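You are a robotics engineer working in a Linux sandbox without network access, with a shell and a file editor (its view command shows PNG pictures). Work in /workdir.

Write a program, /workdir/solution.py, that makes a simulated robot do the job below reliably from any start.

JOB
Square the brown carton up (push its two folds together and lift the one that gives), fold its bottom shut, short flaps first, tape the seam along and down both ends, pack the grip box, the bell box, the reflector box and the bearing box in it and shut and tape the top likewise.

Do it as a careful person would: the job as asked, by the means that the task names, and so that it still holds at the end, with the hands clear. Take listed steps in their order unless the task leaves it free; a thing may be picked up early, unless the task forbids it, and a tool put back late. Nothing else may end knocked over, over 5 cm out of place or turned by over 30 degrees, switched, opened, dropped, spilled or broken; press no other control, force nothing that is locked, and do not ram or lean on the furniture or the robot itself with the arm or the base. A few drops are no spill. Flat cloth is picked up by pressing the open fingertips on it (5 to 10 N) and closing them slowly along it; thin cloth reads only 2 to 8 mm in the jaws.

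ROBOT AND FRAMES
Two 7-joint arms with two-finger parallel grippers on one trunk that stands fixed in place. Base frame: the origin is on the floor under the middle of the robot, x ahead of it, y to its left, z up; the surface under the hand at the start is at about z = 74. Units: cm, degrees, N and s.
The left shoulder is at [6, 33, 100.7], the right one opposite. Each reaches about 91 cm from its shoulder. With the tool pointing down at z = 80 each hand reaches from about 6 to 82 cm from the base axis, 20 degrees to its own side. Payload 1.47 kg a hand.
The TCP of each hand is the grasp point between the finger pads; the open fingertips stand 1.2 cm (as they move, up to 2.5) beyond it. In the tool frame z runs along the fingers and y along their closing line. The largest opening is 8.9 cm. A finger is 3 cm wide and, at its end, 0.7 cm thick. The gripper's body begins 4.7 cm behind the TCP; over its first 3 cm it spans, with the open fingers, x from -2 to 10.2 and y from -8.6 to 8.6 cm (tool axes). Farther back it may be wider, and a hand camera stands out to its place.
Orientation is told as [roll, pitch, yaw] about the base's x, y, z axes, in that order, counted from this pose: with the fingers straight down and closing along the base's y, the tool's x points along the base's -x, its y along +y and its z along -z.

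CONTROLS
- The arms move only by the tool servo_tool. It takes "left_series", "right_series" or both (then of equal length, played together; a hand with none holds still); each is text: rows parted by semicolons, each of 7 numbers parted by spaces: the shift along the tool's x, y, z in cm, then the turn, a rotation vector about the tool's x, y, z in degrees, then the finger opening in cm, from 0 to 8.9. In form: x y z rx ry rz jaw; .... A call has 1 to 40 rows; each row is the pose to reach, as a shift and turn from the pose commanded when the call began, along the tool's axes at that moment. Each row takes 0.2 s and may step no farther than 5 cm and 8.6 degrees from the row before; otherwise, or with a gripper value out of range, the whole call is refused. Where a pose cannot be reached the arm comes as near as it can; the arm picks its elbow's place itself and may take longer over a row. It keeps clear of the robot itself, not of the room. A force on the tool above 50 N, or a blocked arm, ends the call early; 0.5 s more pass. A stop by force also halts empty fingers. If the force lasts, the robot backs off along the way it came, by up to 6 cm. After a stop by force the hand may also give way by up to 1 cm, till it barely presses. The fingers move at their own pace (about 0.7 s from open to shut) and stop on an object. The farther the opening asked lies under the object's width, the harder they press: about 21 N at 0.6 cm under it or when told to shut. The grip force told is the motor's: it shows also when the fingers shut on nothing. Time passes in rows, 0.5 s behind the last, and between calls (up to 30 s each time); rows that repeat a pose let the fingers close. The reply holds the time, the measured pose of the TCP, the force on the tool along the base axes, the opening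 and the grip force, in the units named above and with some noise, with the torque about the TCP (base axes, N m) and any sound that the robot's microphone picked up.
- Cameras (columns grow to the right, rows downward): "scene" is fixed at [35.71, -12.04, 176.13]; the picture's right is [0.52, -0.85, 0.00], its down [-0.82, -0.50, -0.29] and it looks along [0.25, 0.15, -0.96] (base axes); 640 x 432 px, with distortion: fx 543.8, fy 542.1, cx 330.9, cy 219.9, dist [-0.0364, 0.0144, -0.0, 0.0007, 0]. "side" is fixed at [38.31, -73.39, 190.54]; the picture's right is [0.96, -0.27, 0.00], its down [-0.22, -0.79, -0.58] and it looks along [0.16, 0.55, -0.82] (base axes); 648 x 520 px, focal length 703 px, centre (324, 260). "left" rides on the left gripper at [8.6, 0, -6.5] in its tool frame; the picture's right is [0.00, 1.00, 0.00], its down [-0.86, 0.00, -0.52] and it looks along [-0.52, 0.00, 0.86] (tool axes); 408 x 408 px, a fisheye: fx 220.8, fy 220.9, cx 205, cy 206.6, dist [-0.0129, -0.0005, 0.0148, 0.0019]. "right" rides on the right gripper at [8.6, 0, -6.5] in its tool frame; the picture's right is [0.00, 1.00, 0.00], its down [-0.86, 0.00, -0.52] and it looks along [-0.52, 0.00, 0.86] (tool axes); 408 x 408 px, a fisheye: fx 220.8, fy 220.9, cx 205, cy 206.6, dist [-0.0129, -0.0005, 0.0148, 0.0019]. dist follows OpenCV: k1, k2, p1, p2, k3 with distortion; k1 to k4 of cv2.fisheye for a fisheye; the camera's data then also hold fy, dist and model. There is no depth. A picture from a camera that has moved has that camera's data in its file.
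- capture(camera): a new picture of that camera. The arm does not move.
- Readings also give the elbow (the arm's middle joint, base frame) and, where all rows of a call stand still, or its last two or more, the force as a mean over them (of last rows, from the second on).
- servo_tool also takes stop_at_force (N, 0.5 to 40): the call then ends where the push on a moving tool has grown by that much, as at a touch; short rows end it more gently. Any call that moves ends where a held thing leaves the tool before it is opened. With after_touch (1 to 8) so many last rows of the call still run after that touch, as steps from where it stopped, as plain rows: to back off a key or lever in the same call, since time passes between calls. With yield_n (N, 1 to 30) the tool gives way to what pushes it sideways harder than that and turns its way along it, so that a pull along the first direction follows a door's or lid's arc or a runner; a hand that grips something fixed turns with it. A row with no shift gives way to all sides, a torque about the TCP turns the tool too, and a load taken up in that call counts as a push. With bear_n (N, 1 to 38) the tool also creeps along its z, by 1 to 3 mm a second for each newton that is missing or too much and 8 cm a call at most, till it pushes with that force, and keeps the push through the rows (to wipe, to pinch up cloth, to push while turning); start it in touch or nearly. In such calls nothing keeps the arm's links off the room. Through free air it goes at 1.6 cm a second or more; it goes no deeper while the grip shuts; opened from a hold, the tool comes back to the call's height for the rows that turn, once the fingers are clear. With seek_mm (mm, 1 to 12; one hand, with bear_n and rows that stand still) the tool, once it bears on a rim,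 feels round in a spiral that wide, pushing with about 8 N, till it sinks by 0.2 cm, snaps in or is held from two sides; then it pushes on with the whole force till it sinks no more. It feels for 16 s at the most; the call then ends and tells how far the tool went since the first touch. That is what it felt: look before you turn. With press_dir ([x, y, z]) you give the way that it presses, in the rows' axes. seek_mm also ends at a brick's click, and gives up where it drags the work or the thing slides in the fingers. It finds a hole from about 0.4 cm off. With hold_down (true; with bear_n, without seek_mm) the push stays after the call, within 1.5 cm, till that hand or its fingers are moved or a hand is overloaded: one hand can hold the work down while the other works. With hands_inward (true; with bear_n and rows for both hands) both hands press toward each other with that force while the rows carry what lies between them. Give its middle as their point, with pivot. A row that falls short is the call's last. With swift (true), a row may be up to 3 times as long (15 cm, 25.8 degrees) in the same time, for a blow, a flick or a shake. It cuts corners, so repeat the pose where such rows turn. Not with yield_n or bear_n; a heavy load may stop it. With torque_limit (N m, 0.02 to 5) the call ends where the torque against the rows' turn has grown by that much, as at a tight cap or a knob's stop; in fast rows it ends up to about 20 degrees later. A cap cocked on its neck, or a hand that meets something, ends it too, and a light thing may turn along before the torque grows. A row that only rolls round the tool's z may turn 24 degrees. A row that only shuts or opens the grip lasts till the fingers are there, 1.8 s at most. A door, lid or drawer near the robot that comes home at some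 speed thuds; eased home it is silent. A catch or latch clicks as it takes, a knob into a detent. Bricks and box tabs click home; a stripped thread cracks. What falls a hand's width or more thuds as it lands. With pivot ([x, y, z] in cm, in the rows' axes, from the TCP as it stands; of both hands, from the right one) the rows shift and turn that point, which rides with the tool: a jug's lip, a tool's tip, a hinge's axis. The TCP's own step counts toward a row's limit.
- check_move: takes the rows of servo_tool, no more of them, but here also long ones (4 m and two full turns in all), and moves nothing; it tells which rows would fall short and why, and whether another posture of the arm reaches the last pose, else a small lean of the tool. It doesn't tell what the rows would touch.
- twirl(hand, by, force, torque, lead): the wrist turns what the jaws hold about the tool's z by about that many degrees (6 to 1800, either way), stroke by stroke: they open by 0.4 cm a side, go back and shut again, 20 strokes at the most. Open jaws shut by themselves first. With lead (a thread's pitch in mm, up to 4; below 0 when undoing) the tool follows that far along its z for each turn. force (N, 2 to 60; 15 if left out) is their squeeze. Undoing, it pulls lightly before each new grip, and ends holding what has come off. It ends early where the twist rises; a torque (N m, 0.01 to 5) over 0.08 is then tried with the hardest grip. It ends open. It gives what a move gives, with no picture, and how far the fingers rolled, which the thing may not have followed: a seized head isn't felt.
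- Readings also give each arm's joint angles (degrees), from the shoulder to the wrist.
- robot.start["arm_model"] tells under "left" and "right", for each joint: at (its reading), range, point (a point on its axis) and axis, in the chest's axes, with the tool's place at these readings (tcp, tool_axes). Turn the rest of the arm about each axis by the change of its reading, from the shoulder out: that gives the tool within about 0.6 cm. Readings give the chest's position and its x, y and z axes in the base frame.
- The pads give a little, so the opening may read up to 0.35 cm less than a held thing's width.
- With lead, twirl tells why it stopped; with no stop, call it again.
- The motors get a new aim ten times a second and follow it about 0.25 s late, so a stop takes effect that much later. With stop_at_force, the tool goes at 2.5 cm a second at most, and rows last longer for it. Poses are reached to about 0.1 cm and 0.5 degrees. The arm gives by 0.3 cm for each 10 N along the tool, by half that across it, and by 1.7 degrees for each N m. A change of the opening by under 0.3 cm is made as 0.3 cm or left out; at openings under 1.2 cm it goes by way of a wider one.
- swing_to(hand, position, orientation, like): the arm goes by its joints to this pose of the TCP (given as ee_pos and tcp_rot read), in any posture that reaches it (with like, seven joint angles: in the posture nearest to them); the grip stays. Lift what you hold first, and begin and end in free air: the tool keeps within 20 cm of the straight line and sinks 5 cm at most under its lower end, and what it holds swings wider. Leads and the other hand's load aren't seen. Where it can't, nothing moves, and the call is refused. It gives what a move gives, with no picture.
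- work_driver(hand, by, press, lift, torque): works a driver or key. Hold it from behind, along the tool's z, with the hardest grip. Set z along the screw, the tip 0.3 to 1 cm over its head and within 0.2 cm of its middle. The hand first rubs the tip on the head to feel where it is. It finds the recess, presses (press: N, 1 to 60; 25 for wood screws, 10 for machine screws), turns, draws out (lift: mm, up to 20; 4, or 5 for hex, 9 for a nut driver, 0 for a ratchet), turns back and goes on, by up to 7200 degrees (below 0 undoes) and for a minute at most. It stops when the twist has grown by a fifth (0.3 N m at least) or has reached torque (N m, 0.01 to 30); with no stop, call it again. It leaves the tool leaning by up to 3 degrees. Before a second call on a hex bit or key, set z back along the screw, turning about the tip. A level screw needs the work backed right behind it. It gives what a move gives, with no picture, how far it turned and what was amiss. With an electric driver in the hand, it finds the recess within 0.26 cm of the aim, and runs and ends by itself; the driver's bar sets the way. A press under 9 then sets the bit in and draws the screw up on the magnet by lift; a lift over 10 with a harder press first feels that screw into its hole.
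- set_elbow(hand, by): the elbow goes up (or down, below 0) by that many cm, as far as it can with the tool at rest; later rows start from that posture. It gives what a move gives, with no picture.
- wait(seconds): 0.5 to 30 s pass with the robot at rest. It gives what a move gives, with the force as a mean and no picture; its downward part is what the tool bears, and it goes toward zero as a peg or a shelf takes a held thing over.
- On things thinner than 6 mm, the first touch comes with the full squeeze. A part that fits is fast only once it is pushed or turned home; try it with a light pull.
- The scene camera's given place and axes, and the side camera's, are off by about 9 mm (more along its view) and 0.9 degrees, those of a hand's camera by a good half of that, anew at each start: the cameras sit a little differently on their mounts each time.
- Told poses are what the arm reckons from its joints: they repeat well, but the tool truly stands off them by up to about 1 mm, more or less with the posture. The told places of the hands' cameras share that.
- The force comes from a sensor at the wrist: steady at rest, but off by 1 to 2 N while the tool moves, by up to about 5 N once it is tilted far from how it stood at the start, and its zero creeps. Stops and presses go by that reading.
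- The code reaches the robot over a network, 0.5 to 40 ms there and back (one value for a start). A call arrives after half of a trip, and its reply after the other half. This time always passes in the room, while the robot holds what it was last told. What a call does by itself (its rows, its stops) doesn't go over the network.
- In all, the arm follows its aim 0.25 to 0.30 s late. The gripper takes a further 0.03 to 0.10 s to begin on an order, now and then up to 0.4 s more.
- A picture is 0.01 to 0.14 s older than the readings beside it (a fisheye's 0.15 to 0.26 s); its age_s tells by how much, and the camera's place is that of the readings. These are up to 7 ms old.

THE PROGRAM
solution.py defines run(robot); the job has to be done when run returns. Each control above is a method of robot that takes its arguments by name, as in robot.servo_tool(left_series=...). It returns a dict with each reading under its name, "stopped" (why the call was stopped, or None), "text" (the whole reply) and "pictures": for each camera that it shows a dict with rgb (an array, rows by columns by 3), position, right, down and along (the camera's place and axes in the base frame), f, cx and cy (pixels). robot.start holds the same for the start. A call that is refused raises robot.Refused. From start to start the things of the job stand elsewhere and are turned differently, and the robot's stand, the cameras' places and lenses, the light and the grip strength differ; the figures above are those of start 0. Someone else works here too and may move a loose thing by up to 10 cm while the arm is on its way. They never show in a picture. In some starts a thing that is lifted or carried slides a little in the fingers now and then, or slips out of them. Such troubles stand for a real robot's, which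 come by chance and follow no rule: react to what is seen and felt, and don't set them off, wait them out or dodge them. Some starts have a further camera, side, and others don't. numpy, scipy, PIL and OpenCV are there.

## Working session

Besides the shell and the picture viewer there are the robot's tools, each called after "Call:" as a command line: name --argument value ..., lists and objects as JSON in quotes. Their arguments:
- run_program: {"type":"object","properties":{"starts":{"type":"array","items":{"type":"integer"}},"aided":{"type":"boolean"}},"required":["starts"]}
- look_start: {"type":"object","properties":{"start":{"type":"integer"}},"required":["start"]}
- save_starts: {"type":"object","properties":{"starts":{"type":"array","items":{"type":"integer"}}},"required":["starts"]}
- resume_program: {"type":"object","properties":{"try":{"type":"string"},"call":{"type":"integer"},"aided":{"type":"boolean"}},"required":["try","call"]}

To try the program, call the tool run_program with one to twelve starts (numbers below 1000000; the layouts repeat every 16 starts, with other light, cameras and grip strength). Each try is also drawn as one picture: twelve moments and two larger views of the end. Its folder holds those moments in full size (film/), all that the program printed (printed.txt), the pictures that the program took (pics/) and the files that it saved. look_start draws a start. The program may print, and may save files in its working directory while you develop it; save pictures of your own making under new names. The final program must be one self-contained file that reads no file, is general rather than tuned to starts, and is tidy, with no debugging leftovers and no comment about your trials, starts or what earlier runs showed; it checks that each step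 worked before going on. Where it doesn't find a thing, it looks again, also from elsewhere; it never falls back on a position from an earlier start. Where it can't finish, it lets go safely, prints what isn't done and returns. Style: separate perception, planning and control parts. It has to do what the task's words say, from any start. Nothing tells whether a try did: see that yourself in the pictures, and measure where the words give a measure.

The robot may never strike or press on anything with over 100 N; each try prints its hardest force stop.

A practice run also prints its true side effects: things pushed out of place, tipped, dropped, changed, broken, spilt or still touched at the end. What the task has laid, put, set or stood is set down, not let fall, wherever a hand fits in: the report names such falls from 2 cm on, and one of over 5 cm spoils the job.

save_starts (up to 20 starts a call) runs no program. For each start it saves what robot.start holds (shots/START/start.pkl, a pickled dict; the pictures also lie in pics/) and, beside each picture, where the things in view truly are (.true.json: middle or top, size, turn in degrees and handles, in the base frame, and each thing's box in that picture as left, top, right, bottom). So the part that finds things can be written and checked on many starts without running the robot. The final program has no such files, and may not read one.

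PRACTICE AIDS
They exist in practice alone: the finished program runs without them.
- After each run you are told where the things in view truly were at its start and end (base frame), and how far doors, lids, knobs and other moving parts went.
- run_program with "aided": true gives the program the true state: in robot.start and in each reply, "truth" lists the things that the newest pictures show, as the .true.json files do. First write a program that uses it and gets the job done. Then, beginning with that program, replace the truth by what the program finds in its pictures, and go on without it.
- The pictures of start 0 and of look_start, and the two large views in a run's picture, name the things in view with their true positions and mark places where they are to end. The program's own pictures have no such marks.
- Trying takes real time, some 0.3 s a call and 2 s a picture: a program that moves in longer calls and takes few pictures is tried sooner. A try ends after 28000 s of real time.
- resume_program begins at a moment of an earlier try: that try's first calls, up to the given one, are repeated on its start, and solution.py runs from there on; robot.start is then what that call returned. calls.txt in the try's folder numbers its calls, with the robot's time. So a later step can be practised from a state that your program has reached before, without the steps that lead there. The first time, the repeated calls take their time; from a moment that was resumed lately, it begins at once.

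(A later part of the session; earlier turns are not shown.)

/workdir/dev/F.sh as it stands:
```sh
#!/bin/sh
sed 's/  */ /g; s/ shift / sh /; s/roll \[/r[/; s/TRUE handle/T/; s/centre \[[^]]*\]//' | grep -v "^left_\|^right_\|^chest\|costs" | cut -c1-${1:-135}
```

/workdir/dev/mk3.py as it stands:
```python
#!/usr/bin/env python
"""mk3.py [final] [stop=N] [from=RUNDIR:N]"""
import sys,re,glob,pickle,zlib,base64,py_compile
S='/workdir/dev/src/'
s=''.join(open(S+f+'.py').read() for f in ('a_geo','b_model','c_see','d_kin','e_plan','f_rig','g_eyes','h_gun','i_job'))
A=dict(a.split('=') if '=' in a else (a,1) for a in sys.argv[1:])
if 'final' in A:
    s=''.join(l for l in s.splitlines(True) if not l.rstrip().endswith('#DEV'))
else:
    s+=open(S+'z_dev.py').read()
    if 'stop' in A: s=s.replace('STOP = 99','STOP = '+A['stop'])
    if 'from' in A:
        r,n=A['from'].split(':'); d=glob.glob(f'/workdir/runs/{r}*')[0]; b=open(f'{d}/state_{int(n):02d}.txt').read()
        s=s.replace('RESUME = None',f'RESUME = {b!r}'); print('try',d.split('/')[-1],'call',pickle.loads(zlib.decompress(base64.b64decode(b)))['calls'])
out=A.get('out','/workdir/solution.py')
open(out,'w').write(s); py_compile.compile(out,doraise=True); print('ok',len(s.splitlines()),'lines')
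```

```bash
cd /workdir; python dev/mk3.py; wc -l solution.py dev/src/*; python -c "import ast;ast.parse(open('solution.py').read())"; tail -30 solution.py
```

```text
ok 2379 lines
  2379 solution.py
   118 dev/src/a_geo.py
   178 dev/src/b_model.py
   394 dev/src/c_see.py
   110 dev/src/d_kin.py
   660 dev/src/e_plan.py
   157 dev/src/f_rig.py
   100 dev/src/g_eyes.py
   128 dev/src/h_gun.py
   430 dev/src/i_job.py
    25 dev/src/s1.py
    15 dev/src/s2.py
   104 dev/src/z_dev.py
  4798 total
            for h in HANDS: job.eyes.mounts[h][:] = b['mounts'][h]; job.arms.aim[h] = Pose(*b['aim'][h])
            job.bench = Bench.__new__(Bench); B = job.bench
            B.ground = np.dstack([np.moveaxis(np.indices(B.SIZE), 0, -1) * B.CELL + B.CORNER, np.full(B.SIZE, TABLE)])
            B.edge, B.coloured, B.layers = b['edge'], b['coloured'], {}
            for k, (h, m) in b['layers'].items(): B._lay(k, h, m, 1)
            job.planner = Planner(job.arms.models, B)
        if n >= STOP: return True
        print(f'=== {n} {name}: call {s.calls} clock {s.clock} cpu {time.process_time():.0f}')
        if job.bench:
            tup = lambda c: c and (*c[:8], 0 if c.attitude is STANDING else 1 if c.attitude is LYING else 2)
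            B = job.bench
            b = dict(n=n, calls=s.calls, start=s.start, carton=tup(job.carton), guesses=[tup(g) for g in job.guesses],
                     spots={k: v[:] for k, v in job.spots.items()}, ends=job.ends_taped, handled=[x.name for x in job.handled], inside={k: v[:] for k, v in job.inside.items()}, work=job.work_spot and job.work_spot[:],
                     mounts=job.eyes.mounts, aim={h: a[:] for h, a in job.arms.aim.items()}, edge=B.edge, coloured=B.coloured,
                     layers={k: (h, d <= 0) for k, (h, d) in B.layers.items()})
            open(f'state_{n:02d}.txt', 'wb').write(base64.b64encode(zlib.compress(pickle.dumps(b))))
            if n == 1 and hasattr(B, 'rgb'):
                im = np.clip(B.rgb * 120, 0, 255).astype(np.uint8)[..., ::-1].copy()
                for k, (h, d) in B.layers.items():
                    cs = cv2.findContours((d <= 0).astype(np.uint8), cv2.RETR_EXTERNAL, cv2.CHAIN_APPROX_NONE)[0]
                    cv2.drawContours(im, cs, -1, {'board': (255, 0, 0), 'other things': (255, 0, 255), 'tray': (0, 255, 255)}.get(k, (0, 255, 0)), 1)
                im[int((B.edge - B.CORNER[0]) / B.CELL)] = (0, 0, 255)
                cv2.imwrite('bench.png', im[::-1, ::-1])
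        return False
DEV = Dev()
import builtins
def print(*a, **k):
    if not hasattr(DEV, 'robot'): return builtins.print(*a, **k)
    with open('log.txt', 'a') as f: builtins.print(*a, **k, file=f)
    if str(a[0]).startswith(('Trying', 'Stopped', 'The ')): builtins.print(str(a[0])[:160])
```

```bash
cd /workdir; ls runs | tail -20; sh dev/F.sh 200 < runs/049_start30/log.txt | head -120
```

```text
045_start29
045_start34
045_start37
046_start27
046_start28
046_start34
047_start27
047_start31
047_start34
047_start35
047_start36
047_start37
047_start38
047_start39
047_start40
047_start41
047_start42
047_start44
048_start30
049_start30
=== 6 tape the bottom: call 162 clock 400.9 cpu 1
 confirm [-0.1 0. 0. ] 0.92 131
 squeeze [-2.7 7.7 1.9] [ 2.2 -7.6 -0.4]
 turned [ 0. 7.1 -0.3] [-0.5 -7.2 -0.2]
 carton
 [ 49.2 -22.1 174.3 92.3 52.3 51.5] 0.80 188
 [ 49.2 -22.1 174.3 92.3 52.3 51.5] 0.80 188
 TRUE [49.1, -22.1, 90.1] -5.0 bbf=51 btf=0 bw=92 fbf=52 ftf=0 lbf=89 ltf=0 lw=88 rbf=96 rtf=-0 rw=88
 confirm [-0.1 0.1 0.3] 0.85 120
 squeeze [0.6 7.8 1.6] [-1.4 -8.5 -0.3]
 turned [-1.4 7.9 0.1] [ 2.1 -8.3 -0.8]
 carton
 [ 53.9 -16.1 197.7 92.3 52.1 50.9] 0.98 229
 [ 53.9 -16.1 197.7 92.3 52.1 50.9] 0.98 229
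 TRUE [53.8, -16.2, 90.1] 18.0 bbf=51 btf=1 bw=92 fbf=52 ftf=0 lbf=88 ltf=0 lw=88 rbf=96 rtf=-0 rw=88
 find tape gun [ 51.1 -54.7 0.2] 0.97 154 TRUE [51.1, -54.7, 76.9] 0.0 tilt 0
 confirm [-0. 0.1 0. ] 0.97 114
 slip [-0.02 -0. 0.1 -0.22] T [ 0.03 -0.09 2.89]  pitch 0.1
 confirm [0. 0.1 0. ] 0.94 84
 press 15 [-2.5] [0.]
 press 15 [-1.1] [-0.2]
 slip [ 0.06 -0. 0.14 0.09] T [0.17 0.04 2.9 ]  pitch -0.6
 slip [ 0.05 -0. 0.23 0.34] T [0.18 0.05 2.89]  pitch -0.4
 r[-11.6 85.5] 72 F [-6.9 -0.3 1. ] n 6.9 sh [-0.3 0. ] w 2.2 0 L [-2.2 1.1 15.3] at [-11.67 0.09 85.64]
 slip [0.01 0. 0.25 0.88] T [ 0.11 -0.09 2.93]  pitch -0.3
 r[-11.6 86.3] 72 F [-3.4 0.1 -0.2] n 3.4 sh [-0.54 0. ] w 2.2 0 L [-2.3 1.2 15.1] at [-11.45 0.13 86.3 ]
 r[-11.6 86.3] 72 F [-5.8 -0.1 -0.5] n 5.8 sh [-0.29 -0. ] w 2.2 0 L [-2.4 1.4 15.2] at [-11.46 0.13 86.35]
 slip [0. 0. 0.25 0.99] T [ 0.17 -0.04 2.93]  pitch -0.1
 r[-11.6 87.2] 72 F [-3.7 0. -0.2] n 3.7 sh [-0.38 0. ] w 2.2 0 L [-2.2 1.3 15. ] at [-11.28 0.09 87.12]
 r[-11.6 87.2] 72 F [-5.1 -0.2 -0.4] n 5.1 sh [-0.16 -0. ] w 2.2 0 L [-2.2 1.3 15. ] at [-11.28 0.11 87.17]
 slip [0.02 0. 0.27 0.91] T [ 0.19 -0.09 2.92]  pitch 0.0
 r[-11.6 88. ] 72 F [-3.1 0.1 1.1] n 3.1 sh [-0.15 -0. ] w 2.2 0 L [-2.1 1.3 14.9] at [-11.1 0.08 88.09]
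 r[-11.6 88. ] 72 F [-4.9 -0.1 0.9] n 4.9 sh [ 0.15 -0. ] w 2.2 0 L [-2.2 1.3 15. ] at [-11.07 0.06 88.14]
 slip [ 0.05 -0. 0.3 0.91] T [ 0.21 -0.14 2.99]  pitch 0.2
 r[-11.6 88.8] 72 F [-5.2 0.1 -0.7] n 5.2 sh [ 0.2 -0. ] w 2.2 1 L [-2.2 1.2 14.8] at [-11.07 0.08 88.83]
 slip [-0.01 -0. 0.35 1.24] T [ 0.12 -0.08 2.98]  pitch 0.2
 r[-11.6 89.7] 72 F [-5.1 -0.3 0. ] n 5.1 sh [ 0.19 -0. ] w 2.2 2 L [-2.2 1. 14.8] at [-11.02 0.14 89.77]
 slip [0. 0. 0.31 0.92] T [ 0.18 -0.02 2.91]  pitch -0.3
 r[-11.6 90.5] 72 F [-4.8 -0. -0.3] n 4.8 sh [ 0.2 -0. ] w 2.2 2 L [-2.1 1.1 14.9] at [-11.05 0.12 90.57]
 slip [ 0.01 -0. 0.24 0.74] T [ 0.16 -0.07 2.94]  pitch 0.4
 r[-11.4 91.3] 72 F [-4.8 -0. 3.2] n 5.7 sh [ 0.26 -0. ] w 2.2 3 L [-1.9 1. 14.8] at [-10.79 0.1 91.44]
 slip [-0.01 0. 0.34 1.18] T [ 0.13 -0.02 2.95]  pitch -0.4
 r[-10.9 91.9] 72 F [-3.9 -0.2 1.9] n 3.9 sh [ 0.26 -0. ] w 2.2 3 L [-2. 0.9 15. ] at [-10.32 0.08 91.89]
 r[-10.9 91.9] 72 F [-3.9 -0. 2.7] n 4.6 sh [ 0.37 -0.13] w 2.2 3 L [-2. 1. 14.8] at [-10.3 0.08 91.89]
 slip [0.02 0. 0.29 0.91] T [ 0.18 -0.13 2.96]  pitch 0.2
 r[-10.4 92.2] 72 F [-3.7 0.2 3.5] n 4.6 sh [ 0.44 -0.21] w 2.2 3 L [-2. 0.9 14.8] at [-10.11 0.12 92.15]
 slip [-0.01 -0. 0.32 1.2 ] T [ 0.13 -0.09 2.96]  pitch 0.2
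 r[-9.8 92.3] 72 F [-3.6 0.6 6.2] n 6.2 sh [ 0.46 -0.27] w 2.2 3 L [-2. 0.9 14.7] at [-9.83 0.11 92.33]
 r[-9.8 92.3] 72 F [-2.3 0.5 7.4] n 7.4 sh [ 0.46 -0.07] w 2.2 3 L [-1.8 0.9 14.7] at [-9.6 0.1 92.43]
 slip [ 0.03 -0. 0.3 1.05] T [ 0.13 -0.12 2.96]  pitch 0.2
 r[-8. 92.3] 72 F [-1. 0. 8.8] n 8.8 sh [ 0.46 -0.07] w 2.2 3 L [-1.7 0.9 14.5] at [-7.7 -0.01 92.47]
 slip [0.05 0. 0.21 0.66] T [ 0.14 -0. 2.9 ]  pitch -0.2
 r[-6. 92.3] 72 F [-1. 0.3 7.6] n 7.6 sh [ 0.46 -0.04] w 2.2 4 L [-1.6 0.9 14.6] at [-5.69 -0.03 92.45]
 slip [-0.01 0. 0.26 0.88] T [ 0.12 -0.03 2.95]  pitch -0.1
 r[-4. 92.3] 72 F [-0.8 -0.1 8.1] n 8.1 sh [ 0.46 -0.04] w 2.2 5 L [-1.6 0.8 14.6] at [-3.73 0.03 92.46]
 stop: stopped in row 4 (left hand): the held thing left the tool; the commanded pose is now the measured one
 slip [ 0.04 -0. 0.23 0.86] T [ 0.18 -0.09 2.95]  pitch -0.3
 r[-2. 92.3] 66 F [-0.9 -0.1 8.7] n 8.7 sh [ 0. -0.03] w 2.2 6 L [0. 0. 0.] at [-2.18 -0.05 92.45]
 slip [ 0.01 -0. 0.32 1.09] T [ 0.17 -0. 2.96]  pitch -0.2
 r[ 0. 92.3] 59 F [-1.1 -0.1 8.1] n 8.1 sh [0. 0.04] w 2.2 7 L [0.1 0.1 0.1] at [-0.13 0.08 92.43]
 slip [ 0. -0. 0.25 0.81] T [ 0.11 -0.03 2.92]  pitch -0.2
 r[ 2. 92.3] 53 F [-0.3 -0.6 7.9] n 7.9 sh [0. 0.09] w 2.2 8 L [0.3 0.1 0. ] at [ 2.02 0.09 92.39]
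 slip [ 0. -0. 0.25 0.76] T [ 0.1 -0.05 3.01]  pitch 0.5
 r[ 4. 92.3] 47 F [-0.6 -0.3 7.5] n 7.5 sh [0. 0.15] w 2.2 10 L [0. 0.4 0.2] at [ 4.05 0.03 92.35]
 slip [-0.03 -0. 0.25 0.82] T [ 0.12 -0.12 2.99]  pitch 0.1
 r[ 6. 92.3] 40 F [-0.6 -0.1 7.5] n 7.5 sh [0. 0.21] w 2.2 11 L [0. 0.4 0.4] at [ 6.13 0.08 92.29]
 slip [-0.05 0. 0.28 0.76] T [ 0.08 -0.11 2.95]  pitch -0.3
 r[ 8. 92.3] 34 F [ 0.1 -0. 7.4] n 7.4 sh [0. 0.29] w 2.2 12 L [0.1 0.2 0.1] at [ 8.23 0.02 92.23]
 press 15 [-0.6] [0.]
 slip [-0.07 -0. 0.51 1.58] T [ 0.13 -0.1 2.98]  pitch 0.3
 r[11.5 90.2] 34 F [ 5.6 -0.3 -0.1] n 5.6 sh [0.3 0.36] w 2.23 14 L [-0.2 0.3 15. ] at [11.61 -0.19 90.48]
 slip [-0.02 -0. 0.46 1.15] T [0.12 0.07 2.94]  pitch -0.1
 r[11.5 89.4] 34 F [ 6. -0.3 0.8] n 6.0 sh [0.33 0.36] w 2.23 14 L [-0.1 0.4 15. ] at [11.6 -0.16 89.71]
 slip [-0. -0. 0.4 0.96] T [0.11 0.11 2.99]  pitch 0.5
 r[11.5 88.6] 34 F [ 5. -0.4 0.6] n 5.0 sh [0.39 0.36] w 2.23 15 L [-0.1 0.4 15. ] at [11.6 -0.16 88.92]
 slip [-0.03 -0. 0.48 1.43] T [0.05 0.1 2.97]  pitch 0.3
 r[11.5 87.8] 34 F [ 5.1 -0.1 1.1] n 5.1 sh [0.38 0.36] w 2.23 15 L [-0.3 0.7 15. ] at [11.58 -0.15 88.26]
 slip [ 0. -0. 0.4 0.9] T [0.06 0.09 2.98]  pitch -0.1
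 r[11.5 87. ] 34 F [4.9 0. 0.8] n 4.9 sh [0.37 0.36] w 2.23 16 L [-0.3 0.6 15. ] at [11.59 -0.17 87.34]
 slip [-0.01 -0. 0.52 1.6 ] T [0.06 0.1 2.95]  pitch -0.3
 r[11.5 86.2] 34 F [ 4.6 -0.1 1.2] n 4.6 sh [0.35 0.36] w 2.23 16 L [-0.2 0.5 15.2] at [11.57 -0.15 86.59]
 slip [ 0. -0. 0.44 0.99] T [0.07 0.07 2.98]  pitch -0.2
 r[11.5 85.4] 34 F [ 6. -0. 0.7] n 6.0 sh [0.3 0.36] w 2.23 16 L [-0.1 0.6 15.2] at [11.55 -0.16 85.69]
 slip [ 0.08 -0. 0.08 -0.57] T [0.15 0.02 2.97]  pitch -0.1
 slip [ 0.09 -0. 0.11 0.38] T [0.09 0.03 2.88]  pitch 0.2
 laid 0 [1.2 1.1 2. ]
 carton
 [ 53.7 -16.3 198.9 91.7 82.4 85.1] 0.95 236
 [ 53.7 -16.3 198.8 91.9 80.6 82.6] 0.95 216
 TRUE [53.8, -16.4, 90.1] 19.0 bbf=90 btf=0 bw=91 fbf=90 ftf=2 lbf=90 ltf=0 lw=89 rbf=96 rtf=-0 rw=89
 find tape gun [ 51.1 -54.7 0.1] 0.96 157 TRUE [51.2, -54.7, 76.9] 0.0 tilt 0
 cover 1.0
The carton is packed and taped.
```

Call:
run_program --starts '[49,50,51,52,53,54,55,56,57,58,60,62]' --aided true

```text
start 49: the program ran to its end; ended at 956 s after 473 calls; force stops 0; side effects: none; picture: runs/050_start49/film.png
truly, at the start (base frame, cm): brown carton middle [61.7, -17.5, 74.2], turned -96.0 degrees; grip box middle [54.9, 6.0, 75.9], turned 91.0 degrees; brown carton inside top [57.5, -17.1, 81.3], turned -96.0 degrees; bell box middle [67.9, 6.3, 76.4], turned 91.0 degrees; reflector box middle [67.7, 15.6, 75.7], turned 91.0 degrees; bearing box middle [55.2, 15.3, 75.9], turned 91.0 degrees; brown carton back bottom flap middle [51.8, -30.5, 75.1], turned to 0.0 degrees (shut 90.0, open 0.0); brown carton front bottom flap middle [53.4, -16.6, 74.2], turned to 0.0 degrees (shut 90.0, open 0.0); brown carton left bottom flap middle [54.1, -13.7, 74.8], turned to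 0.0 degrees (shut 90.0, open 0.0); brown carton back wall middle [60.1, -31.4, 75.1], turned to 178.0 degrees (shut 90.0, open 0.0); brown carton left wall middle [62.1, -14.6, 74.8], turned to 2.0 degrees (shut 90.0, open 0.0); black spares tray middle [60.3, 10.6, 74.7], turned 91.0 degrees; brown carton back top flap middle [68.5, -32.4, 75.1], turned to 0.0 degrees (shut 90.0, open 0.0); brown carton left top flap middle [70.0, -15.4, 74.8], turned to 0.0 degrees (shut 90.0, open 0.0); brown carton front top flap middle [70.0, -18.5, 74.2], turned to 0.0 degrees (shut 90.0, open 0.0)
truly, at the end (base frame, cm): brown carton middle [56.4, -25.1, 79.0], turned -166.0 degrees; grip box middle [55.6, -18.3, 76.1], turned 14.0 degrees; brown carton inside top [54.7, -18.2, 74.8], turned -166.0 degrees; bell box middle [67.9, 6.3, 76.4], turned 91.0 degrees; reflector box middle [67.7, 15.6, 75.7], turned 91.0 degrees; bearing box middle [55.2, 15.3, 75.9], turned 91.0 degrees; brown carton right top flap middle [44.5, -20.6, 87.0], turned to 0.0 degrees (shut 90.0, open 0.0); brown carton front top flap middle [57.1, -28.1, 85.6], turned to -59.2 degrees (shut 90.0, open 0.0); brown carton left top flap middle [64.3, -15.8, 87.0], turned to 0.0 degrees (shut 90.0, open 0.0); brown carton back top flap middle [51.7, -8.3, 85.7], turned to -58.7 degrees (shut 90.0, open 0.0); brown carton right wall middle [44.5, -20.6, 79.0], turned to 87.6 degrees (shut 90.0, open 0.0); brown carton back wall middle [52.5, -11.3, 79.0], turned to 92.4 degrees (shut 90.0, open 0.0); brown carton right bottom flap middle [48.0, -19.6, 74.6], turned to 89.9 degrees (shut 90.0, open 0.0); brown carton left wall middle [64.3, -15.8, 79.0], turned to 87.6 degrees (shut 90.0, open 0.0);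 brown carton front bottom flap middle [55.6, -21.7, 74.2], turned to 90.2 degrees (shut 90.0, open 0.0); brown carton back bottom flap middle [53.3, -14.8, 74.2], turned to 90.0 degrees (shut 90.0, open 0.0)
truly, parts that move: brown carton back bottom flap turns from 90 (shut) to 0 (open) degrees: 0 at the start, 0 to 90.3 on the way, 90 at the end; brown carton front bottom flap turns from 90 (shut) to 0 (open) degrees: 0 at the start, 0 to 90.3 on the way, 90.2 at the end; brown carton left bottom flap turns from 90 (shut) to 0 (open) degrees: 0 at the start, 0 to 145.3 on the way, 89.9 at the end; brown carton back wall turns from 90 (shut) to 0 (open) degrees: 178 at the start, 45 to 178 on the way, 92.4 at the end; brown carton left wall turns from 90 (shut) to 0 (open) degrees: 2 at the start, 2 to 135 on the way, 87.6 at the end; brown carton back top flap turns from 90 (shut) to 0 (open) degrees: 0 at the start, -99.3 to 0.9 on the way, -58.7 at the end; brown carton left top flap turns from 90 (shut) to 0 (open) degrees: 0 at the start, 0 to 0 on the way, 0 at the end; brown carton front top flap turns from 90 (shut) to 0 (open) degrees: 0 at the start, -100.2 to 3.6 on the way, -59.2 at the end
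Trying to pack the grip box: the grip box is not found.
Trying to pack the grip box: the grip box is not found.
Trying to pack the grip box: the grip box is not found.
Trying to pack the grip box: the grip box is not found.
Trying to pack the grip box: the grip box is not found.
Trying to pack the grip box: the grip box is not found.
Trying to pack the grip box: the grip box is not found.
Stopped: could not pack the grip box. Not done: pack the grip box, pack the bell box, pack the reflector box, pack the bearing box, fold the short top flaps, fo

start 50: the program ran to its end; ended at 1395 s after 694 calls; force stops 0; side effects: none; picture: runs/050_start50/film.png
truly, at the start (base frame, cm): grip box middle [57.1, 32.7, 75.9], turned 3.0 degrees; brown carton inside top [60.6, -5.6, 81.3], turned -72.0 degrees; bell box middle [57.8, 19.8, 76.4], turned 3.0 degrees; reflector box middle [67.1, 20.3, 75.7], turned 3.0 degrees; bearing box middle [66.4, 32.7, 75.9], turned 3.0 degrees; brown carton left bottom flap middle [56.1, -3.9, 74.8], turned to 0.0 degrees (shut 90.0, open 0.0); brown carton front bottom flap middle [56.6, -6.9, 74.2], turned to 0.0 degrees (shut 90.0, open 0.0); brown carton back bottom flap middle [60.9, -20.2, 75.1], turned to 0.0 degrees (shut 90.0, open 0.0); brown carton left wall middle [63.7, -1.5, 74.8], turned to 2.0 degrees (shut 90.0, open 0.0); brown carton right bottom flap middle [62.2, -22.9, 74.4], turned to -0.0 degrees (shut 90.0, open 0.0); brown carton back wall middle [68.9, -17.7, 75.1], turned to 178.0 degrees (shut 90.0, open 0.0); black spares tray middle [61.9, 27.5, 74.7], turned 3.0 degrees; brown carton right wall middle [69.8, -20.5, 74.4], turned to 2.0 degrees (shut 90.0, open 0.0); brown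 carton left top flap middle [71.3, 1.0, 74.8], turned to 0.0 degrees (shut 90.0, open 0.0); brown carton front top flap middle [72.6, -1.8, 74.2], turned to 0.0 degrees (shut 90.0, open 0.0); brown carton back top flap middle [76.9, -15.1, 75.1], turned to 0.0 degrees (shut 90.0, open 0.0)
truly, at the end (base frame, cm): brown carton middle [62.9, -10.1, 79.0], turned 176.0 degrees; grip box middle [70.5, -3.8, 76.2], turned -8.0 degrees; brown carton inside top [63.5, -2.9, 74.8], turned 176.0 degrees; bell box middle [63.6, 0.2, 76.3], turned -94.0 degrees; reflector box middle [56.0, -5.7, 76.0], turned -3.0 degrees; bearing box middle [63.2, -5.8, 75.8], turned -95.0 degrees; brown carton right top flap middle [56.8, -2.4, 83.4], turned to 90.0 degrees (shut 90.0, open 0.0); brown carton back top flap middle [63.5, 0.7, 83.8], turned to 90.3 degrees (shut 90.0, open 0.0); brown carton back wall middle [63.8, 4.3, 79.0], turned to 91.1 degrees (shut 90.0, open 0.0); brown carton right wall middle [53.2, -2.1, 79.0], turned to 88.9 degrees (shut 90.0, open 0.0); black spares tray middle [61.9, 27.5, 74.7], turned 3.0 degrees; red tape gun middle [72.7, -48.4, 76.9], turned 17.0 degrees; brown carton front top flap middle [63.2, -6.5, 83.8], turned to 90.3 degrees (shut 90.0, open 0.0)
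truly, parts that move: brown carton left bottom flap turns from 90 (shut) to 0 (open) degrees: 0 at the start, 0 to 137.3 on the way, 89.7 at the end; brown carton front bottom flap turns from 90 (shut) to 0 (open) degrees: 0 at the start, 0 to 90.4 on the way, 90 at the end; brown carton back bottom flap turns from 90 (shut) to 0 (open) degrees: 0 at the start, 0 to 90.4 on the way, 90 at the end; brown carton left wall turns from 90 (shut) to 0 (open) degrees: 2 at the start, 2 to 135 on the way, 88.9 at the end; brown carton right bottom flap turns from 90 (shut) to 0 (open) degrees: -0 at the start, -0 to 158.7 on the way, 89.7 at the end; brown carton back wall turns from 90 (shut) to 0 (open) degrees: 178 at the start, 45 to 178 on the way, 91.1 at the end; brown carton right wall turns from 90 (shut) to 0 (open) degrees: 2 at the start, 2 to 135 on the way, 88.9 at the end; brown carton left top flap turns from 90 (shut) to 0 (open) degrees: 0 at the start, 0 to 142.4 on the way, 90 at the end
Trying to square the carton up: the fold does not give.
The carton is packed and taped.

start 51: the program ran to its end; ended at 1328 s after 657 calls; force stops 0; side effects: none; picture: runs/050_start51/film.png
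truly, at the start (base frame, cm): brown carton middle [57.2, -9.7, 74.2], turned -92.0 degrees; grip box middle [66.8, 22.5, 75.9], turned -98.0 degrees; brown carton inside top [53.0, -9.5, 81.3], turned -92.0 degrees; bell box middle [54.0, 24.3, 76.4], turned -98.0 degrees; reflector box middle [52.7, 15.1, 75.7], turned -98.0 degrees; bearing box middle [65.1, 13.4, 75.9], turned -98.0 degrees; brown carton left bottom flap middle [49.4, -6.3, 74.8], turned to 0.0 degrees (shut 90.0, open 0.0); brown carton front bottom flap middle [48.9, -9.3, 74.2], turned to 0.0 degrees (shut 90.0, open 0.0); brown carton back bottom flap middle [48.3, -23.3, 75.1], turned to 0.0 degrees (shut 90.0, open 0.0); brown carton left wall middle [57.4, -6.7, 74.8], turned to 2.0 degrees (shut 90.0, open 0.0); black spares tray middle [60.8, 18.8, 74.7], turned -98.0 degrees; brown carton right bottom flap middle [48.5, -26.3, 74.4], turned to -0.0 degrees (shut 90.0, open 0.0); brown carton back wall middle [56.6, -23.7, 75.1], turned to 178.0 degrees (shut 90.0, open 0.0); brown carton right wall middle [56.5, -26.7, 74.4], turned to 2.0 degrees (shut 90.0, open 0.0); brown carton left top flap middle [65.3, -7.0, 74.8], turned to 0.0 degrees (shut 90.0, open 0.0); brown carton front top flap middle [65.6, -10.0, 74.2], turned to 0.0 degrees (shut 90.0, open 0.0)
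truly, at the end (base frame, cm): brown carton middle [57.6, -21.8, 79.0], turned -165.0 degrees; grip box middle [63.0, -13.4, 76.2], turned -164.0 degrees; brown carton inside top [55.7, -14.8, 74.8], turned -165.0 degrees; bell box middle [54.6, -12.0, 76.3], turned -164.0 degrees; reflector box middle [49.6, -20.1, 76.0], turned -164.0 degrees; bearing box middle [56.5, -18.0, 75.8], turned 105.0 degrees; brown carton right top flap middle [49.2, -16.5, 83.4], turned to 90.0 degrees (shut 90.0, open 0.0); brown carton front top flap middle [56.7, -18.3, 83.8], turned to 90.3 degrees (shut 90.0, open 0.0); brown carton right wall middle [45.7, -17.5, 79.0], turned to 88.5 degrees (shut 90.0, open 0.0); brown carton back top flap middle [54.5, -11.4, 83.8], turned to 90.3 degrees (shut 90.0, open 0.0); red tape gun middle [63.3, -51.2, 76.9], turned -23.0 degrees; brown carton left top flap middle [62.0, -13.2, 83.4], turned to 90.0 degrees (shut 90.0, open 0.0); brown carton right bottom flap middle [49.2, -16.5, 74.5], turned to 89.7 degrees (shut 90.0, open 0.0); brown carton front bottom flap middle [56.7, -18.3, 74.2], turned to 90.0 degrees (shut 90.0, open 0.0); black spares tray middle [60.8, 18.8, 74.7], turned -98.0 degrees; brown carton back wall middle [53.6, -8.0, 79.0], turned to 91.5 degrees (shut 90.0, open 0.0)
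truly, parts that move: brown carton left bottom flap turns from 90 (shut) to 0 (open) degrees: 0 at the start, 0 to 155.1 on the way, 89.7 at the end; brown carton front bottom flap turns from 90 (shut) to 0 (open) degrees: 0 at the start, -0.1 to 90.4 on the way, 90 at the end; brown carton back bottom flap turns from 90 (shut) to 0 (open) degrees: 0 at the start, 0 to 90.4 on the way, 90 at the end; brown carton left wall turns from 90 (shut) to 0 (open) degrees: 2 at the start, 2 to 135 on the way, 88.5 at the end; brown carton right bottom flap turns from 90 (shut) to 0 (open) degrees: -0 at the start, -0 to 141.5 on the way, 89.7 at the end; brown carton back wall turns from 90 (shut) to 0 (open) degrees: 178 at the start, 45 to 178 on the way, 91.5 at the end; brown carton right wall turns from 90 (shut) to 0 (open) degrees: 2 at the start, 2 to 135 on the way, 88.5 at the end; brown carton left top flap turns from 90 (shut) to 0 (open) degrees: 0 at the start, 0 to 142.7 on the way, 90 at the end
Trying to square the carton up: the fold does not give.
The carton is packed and taped.

start 52: the program ran to its end; ended at 1516 s after 755 calls; force stops 0; side effects: none; picture: runs/050_start52/film.png
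truly, at the start (base frame, cm): grip box middle [76.4, 18.4, 75.9], turned -83.0 degrees; brown carton inside top [61.8, -18.0, 81.3], turned -87.0 degrees; bell box middle [63.4, 16.9, 76.4], turned -83.0 degrees; reflector box middle [64.5, 7.7, 75.7], turned -83.0 degrees; bearing box middle [76.9, 9.1, 75.9], turned -83.0 degrees; brown carton front bottom flap middle [57.7, -18.2, 74.2], turned to 0.0 degrees (shut 90.0, open 0.0); brown carton left bottom flap middle [57.9, -15.2, 74.8], turned to 0.0 degrees (shut 90.0, open 0.0); brown carton back bottom flap middle [58.4, -32.2, 75.1], turned to 0.0 degrees (shut 90.0, open 0.0); black spares tray middle [71.4, 13.3, 74.7], turned -83.0 degrees; brown carton left wall middle [65.9, -14.8, 74.8], turned to 2.0 degrees (shut 90.0, open 0.0); brown carton back wall middle [66.7, -31.8, 75.1], turned to 178.0 degrees (shut 90.0, open 0.0); brown carton left top flap middle [73.9, -14.4, 74.8], turned to 0.0 degrees (shut 90.0, open 0.0); brown carton front top flap middle [74.4, -17.4, 74.2], turned to 0.0 degrees (shut 90.0, open 0.0)
truly, at the end (base frame, cm): brown carton middle [61.8, -21.9, 79.0], turned -180.0 degrees; grip box middle [68.9, -15.3, 76.2], turned -180.0 degrees; brown carton inside top [61.8, -14.8, 74.8], turned -180.0 degrees; bell box middle [61.2, -11.5, 76.3], turned -90.0 degrees; reflector box middle [54.1, -18.4, 76.0], turned -179.0 degrees; bearing box middle [61.4, -17.7, 75.8], turned -89.0 degrees; brown carton front top flap middle [61.8, -18.4, 83.8], turned to 90.3 degrees (shut 90.0, open 0.0); brown carton right top flap middle [54.9, -14.6, 83.4], turned to 90.0 degrees (shut 90.0, open 0.0); brown carton right wall middle [51.3, -14.8, 79.0], turned to 87.8 degrees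 (shut 90.0, open 0.0); brown carton back top flap middle [61.3, -11.1, 83.8], turned to 90.3 degrees (shut 90.0, open 0.0); brown carton left top flap middle [68.1, -14.9, 83.4], turned to 90.0 degrees (shut 90.0, open 0.0); brown carton front bottom flap middle [61.8, -18.4, 74.2], turned to 90.0 degrees (shut 90.0, open 0.0)
truly, parts that move: brown carton front bottom flap turns from 90 (shut) to 0 (open) degrees: 0 at the start, 0 to 90.4 on the way, 90 at the end; brown carton left bottom flap turns from 90 (shut) to 0 (open) degrees: 0 at the start, 0 to 161.4 on the way, 89.7 at the end; brown carton back bottom flap turns from 90 (shut) to 0 (open) degrees: 0 at the start, 0 to 90.4 on the way, 90 at the end; brown carton left wall turns from 90 (shut) to 0 (open) degrees: 2 at the start, 2 to 135 on the way, 87.8 at the end; brown carton back wall turns from 90 (shut) to 0 (open) degrees: 178 at the start, 45 to 178 on the way, 92.2 at the end; brown carton left top flap turns from 90 (shut) to 0 (open) degrees: 0 at the start, 0 to 142.5 on the way, 90 at the end; brown carton front top flap turns from 90 (shut) to 0 (open) degrees: 0 at the start, -98.9 to 90.3 on the way, 90.3 at the end; brown carton back top flap turns from 90 (shut) to 0 (open) degrees: 0 at the start, -100.5 to 90.3 on the way, 90.3 at the end
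Trying to square the carton up: the fold does not give.
Trying to pack the bell box: a hand met something on its way in.
Trying to pack the bearing box: it is not between the fingers.
Trying to pack the bearing box: the bearing box is not found.
Trying to pack the bearing box: the bearing box is not found.
The carton is packed and taped.

start 53: the program ran to its end; ended at 1231 s after 634 calls; force stops 0; side effects: none; picture: runs/050_start53/film.png
truly, at the start (base frame, cm): brown carton middle [63.3, -6.3, 74.2], turned -83.0 degrees; grip box middle [65.0, 25.3, 75.9], turned -108.0 degrees; brown carton inside top [59.1, -6.7, 81.3], turned -83.0 degrees; bell box middle [52.6, 29.4, 76.4], turned -108.0 degrees; reflector box middle [49.7, 20.6, 75.7], turned -108.0 degrees; bearing box middle [61.6, 16.7, 75.9], turned -108.0 degrees; brown carton back bottom flap middle [56.6, -21.1, 75.1], turned to 0.0 degrees (shut 90.0, open 0.0); brown carton front bottom flap middle [55.0, -7.2, 74.2], turned to 0.0 degrees (shut 90.0, open 0.0); brown carton left bottom flap middle [55.0, -4.2, 74.8], turned to 0.0 degrees (shut 90.0, open 0.0); brown carton back wall middle [64.9, -20.1, 75.1], turned to 178.0 degrees (shut 90.0, open 0.0); black spares tray middle [58.3, 22.8, 74.7], turned -108.0 degrees; brown carton left wall middle [62.9, -3.3, 74.8], turned to 2.0 degrees (shut 90.0, open 0.0); red tape gun middle [59.6, -38.9, 76.9], turned 22.0 degrees; brown carton back top flap middle [73.3, -19.2, 75.1], turned to 0.0 degrees (shut 90.0, open 0.0); brown carton left top flap middle [70.9, -2.3, 74.8], turned to 0.0 degrees (shut 90.0, open 0.0); brown carton front top flap middle [71.6, -5.3, 74.2], turned to 0.0 degrees (shut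 90.0, open 0.0)
truly, at the end (base frame, cm): brown carton middle [56.6, -11.4, 79.0], turned -163.0 degrees; grip box middle [61.7, -2.7, 76.2], turned -162.0 degrees; brown carton inside top [54.5, -4.5, 74.8], turned -163.0 degrees; bell box middle [53.3, -1.3, 76.3], turned 107.0 degrees; reflector box middle [48.4, -9.9, 76.0], turned 18.0 degrees; bearing box middle [55.4, -7.4, 75.8], turned -73.0 degrees; red tape gun middle [59.6, -38.2, 76.9], turned 23.0 degrees; brown carton back top flap middle [53.1, -1.2, 83.8], turned to 90.3 degrees (shut 90.0, open 0.0); brown carton back wall middle [52.1, 2.3, 79.0], turned to 91.8 degrees (shut 90.0, open 0.0); brown carton right top flap middle [47.9, -6.4, 83.4], turned to 90.0 degrees (shut 90.0, open 0.0); brown carton left top flap middle [60.7, -2.8, 83.4], turned to 90.0 degrees (shut 90.0, open 0.0); black spares tray middle [58.3, 22.8, 74.7], turned -108.0 degrees; brown carton front top flap middle [55.5, -8.0, 83.8], turned to 90.3 degrees (shut 90.0, open 0.0); brown carton right wall middle [44.5, -7.5, 79.0], turned to 88.2 degrees (shut 90.0, open 0.0); brown carton left wall middle [64.1, -1.6, 79.0], turned to 88.2 degrees (shut 90.0, open 0.0)
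truly, parts that move: brown carton back bottom flap turns from 90 (shut) to 0 (open) degrees: 0 at the start, 0 to 90.4 on the way, 90 at the end; brown carton front bottom flap turns from 90 (shut) to 0 (open) degrees: 0 at the start, -0.3 to 90.4 on the way, 90 at the end; brown carton left bottom flap turns from 90 (shut) to 0 (open) degrees: 0 at the start, 0 to 150.5 on the way, 89.7 at the end; brown carton back wall turns from 90 (shut) to 0 (open) degrees: 178 at the start, 45 to 178 on the way, 91.8 at the end; brown carton left wall turns from 90 (shut) to 0 (open) degrees: 2 at the start, 2 to 135 on the way, 88.2 at the end; brown carton back top flap turns from 90 (shut) to 0 (open) degrees: 0 at the start, -100.3 to 90.3 on the way, 90.3 at the end; brown carton left top flap turns from 90 (shut) to 0 (open) degrees: 0 at the start, 0 to 142.5 on the way, 90 at the end; brown carton front top flap turns from 90 (shut) to 0 (open) degrees: 0 at the start, -99.2 to 90.3 on the way, 90.3 at the end
The carton is packed and taped.

start 54: the program ran to its end; ended at 1384 s after 658 calls; force stops 0; side effects: none; picture: runs/050_start54/film.png
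truly, at the start (base frame, cm): brown carton middle [60.8, -19.3, 74.2], turned -86.0 degrees; grip box middle [55.5, 15.9, 75.9], turned -4.0 degrees; brown carton inside top [56.6, -19.6, 81.3], turned -86.0 degrees; bell box middle [54.6, 2.9, 76.4], turned -4.0 degrees; reflector box middle [63.9, 2.3, 75.7], turned -4.0 degrees; bearing box middle [64.7, 14.8, 75.9], turned -4.0 degrees; black spares tray middle [59.6, 10.1, 74.7], turned -4.0 degrees; brown carton left bottom flap middle [52.7, -16.8, 74.8], turned to 0.0 degrees (shut 90.0, open 0.0); brown carton front bottom flap middle [52.5, -19.8, 74.2], turned to 0.0 degrees (shut 90.0, open 0.0); brown carton back bottom flap middle [53.4, -33.8, 75.1], turned to 0.0 degrees (shut 90.0, open 0.0); brown carton left wall middle [60.7, -16.3, 74.8], turned to 2.0 degrees (shut 90.0, open 0.0); brown carton right bottom flap middle [54.0, -36.8, 74.4], turned to -0.0 degrees (shut 90.0, open 0.0); brown carton back wall middle [61.7, -33.3, 75.1], turned to 178.0 degrees (shut 90.0, open 0.0); brown carton right wall middle [61.9, -36.3, 74.4], turned to 2.0 degrees (shut 90.0, open 0.0); brown carton left top flap middle [68.6, -15.8, 74.8], turned to 0.0 degrees (shut 90.0, open 0.0); brown carton front top flap middle [69.2, -18.8, 74.2], turned to 0.0 degrees (shut 90.0, open 0.0)
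truly, at the end (base frame, cm): brown carton middle [58.5, -28.1, 79.0], turned -174.0 degrees; grip box middle [65.0, -20.8, 76.2], turned -176.0 degrees; brown carton inside top [57.8, -21.0, 74.8], turned -174.0 degrees; bell box middle [57.3, -17.9, 76.3], turned -84.0 degrees; reflector box middle [50.8, -25.3, 76.0], turned 7.0 degrees; bearing box middle [57.6, -24.1, 75.8], turned -84.0 degrees; brown carton right top flap middle [51.0, -21.6, 83.4], turned to 90.0 degrees (shut 90.0, open 0.0); brown carton front top flap middle [58.2, -24.6, 83.8], turned to 90.3 degrees (shut 90.0, open 0.0); brown carton right wall middle [47.5, -22.0, 79.0], turned to 88.6 degrees (shut 90.0, open 0.0); brown carton back top flap middle [57.1, -17.4, 83.8], turned to 90.3 degrees (shut 90.0, open 0.0); brown carton left top flap middle [64.2, -20.4, 83.4], turned to 90.0 degrees (shut 90.0, open 0.0); brown carton right bottom flap middle [51.0, -21.6, 74.5], turned to 89.7 degrees (shut 90.0, open 0.0); brown carton front bottom flap middle [58.1, -24.5, 74.2], turned to 90.0 degrees (shut 90.0, open 0.0); brown carton back wall middle [56.7, -13.8, 79.0], turned to 91.4 degrees (shut 90.0, open 0.0); brown carton left wall middle [67.8, -19.9, 79.0], turned to 88.6 degrees (shut 90.0, open 0.0); brown carton back bottom flap middle [57.1, -17.4, 74.2], turned to 90.0 degrees (shut 90.0, open 0.0)
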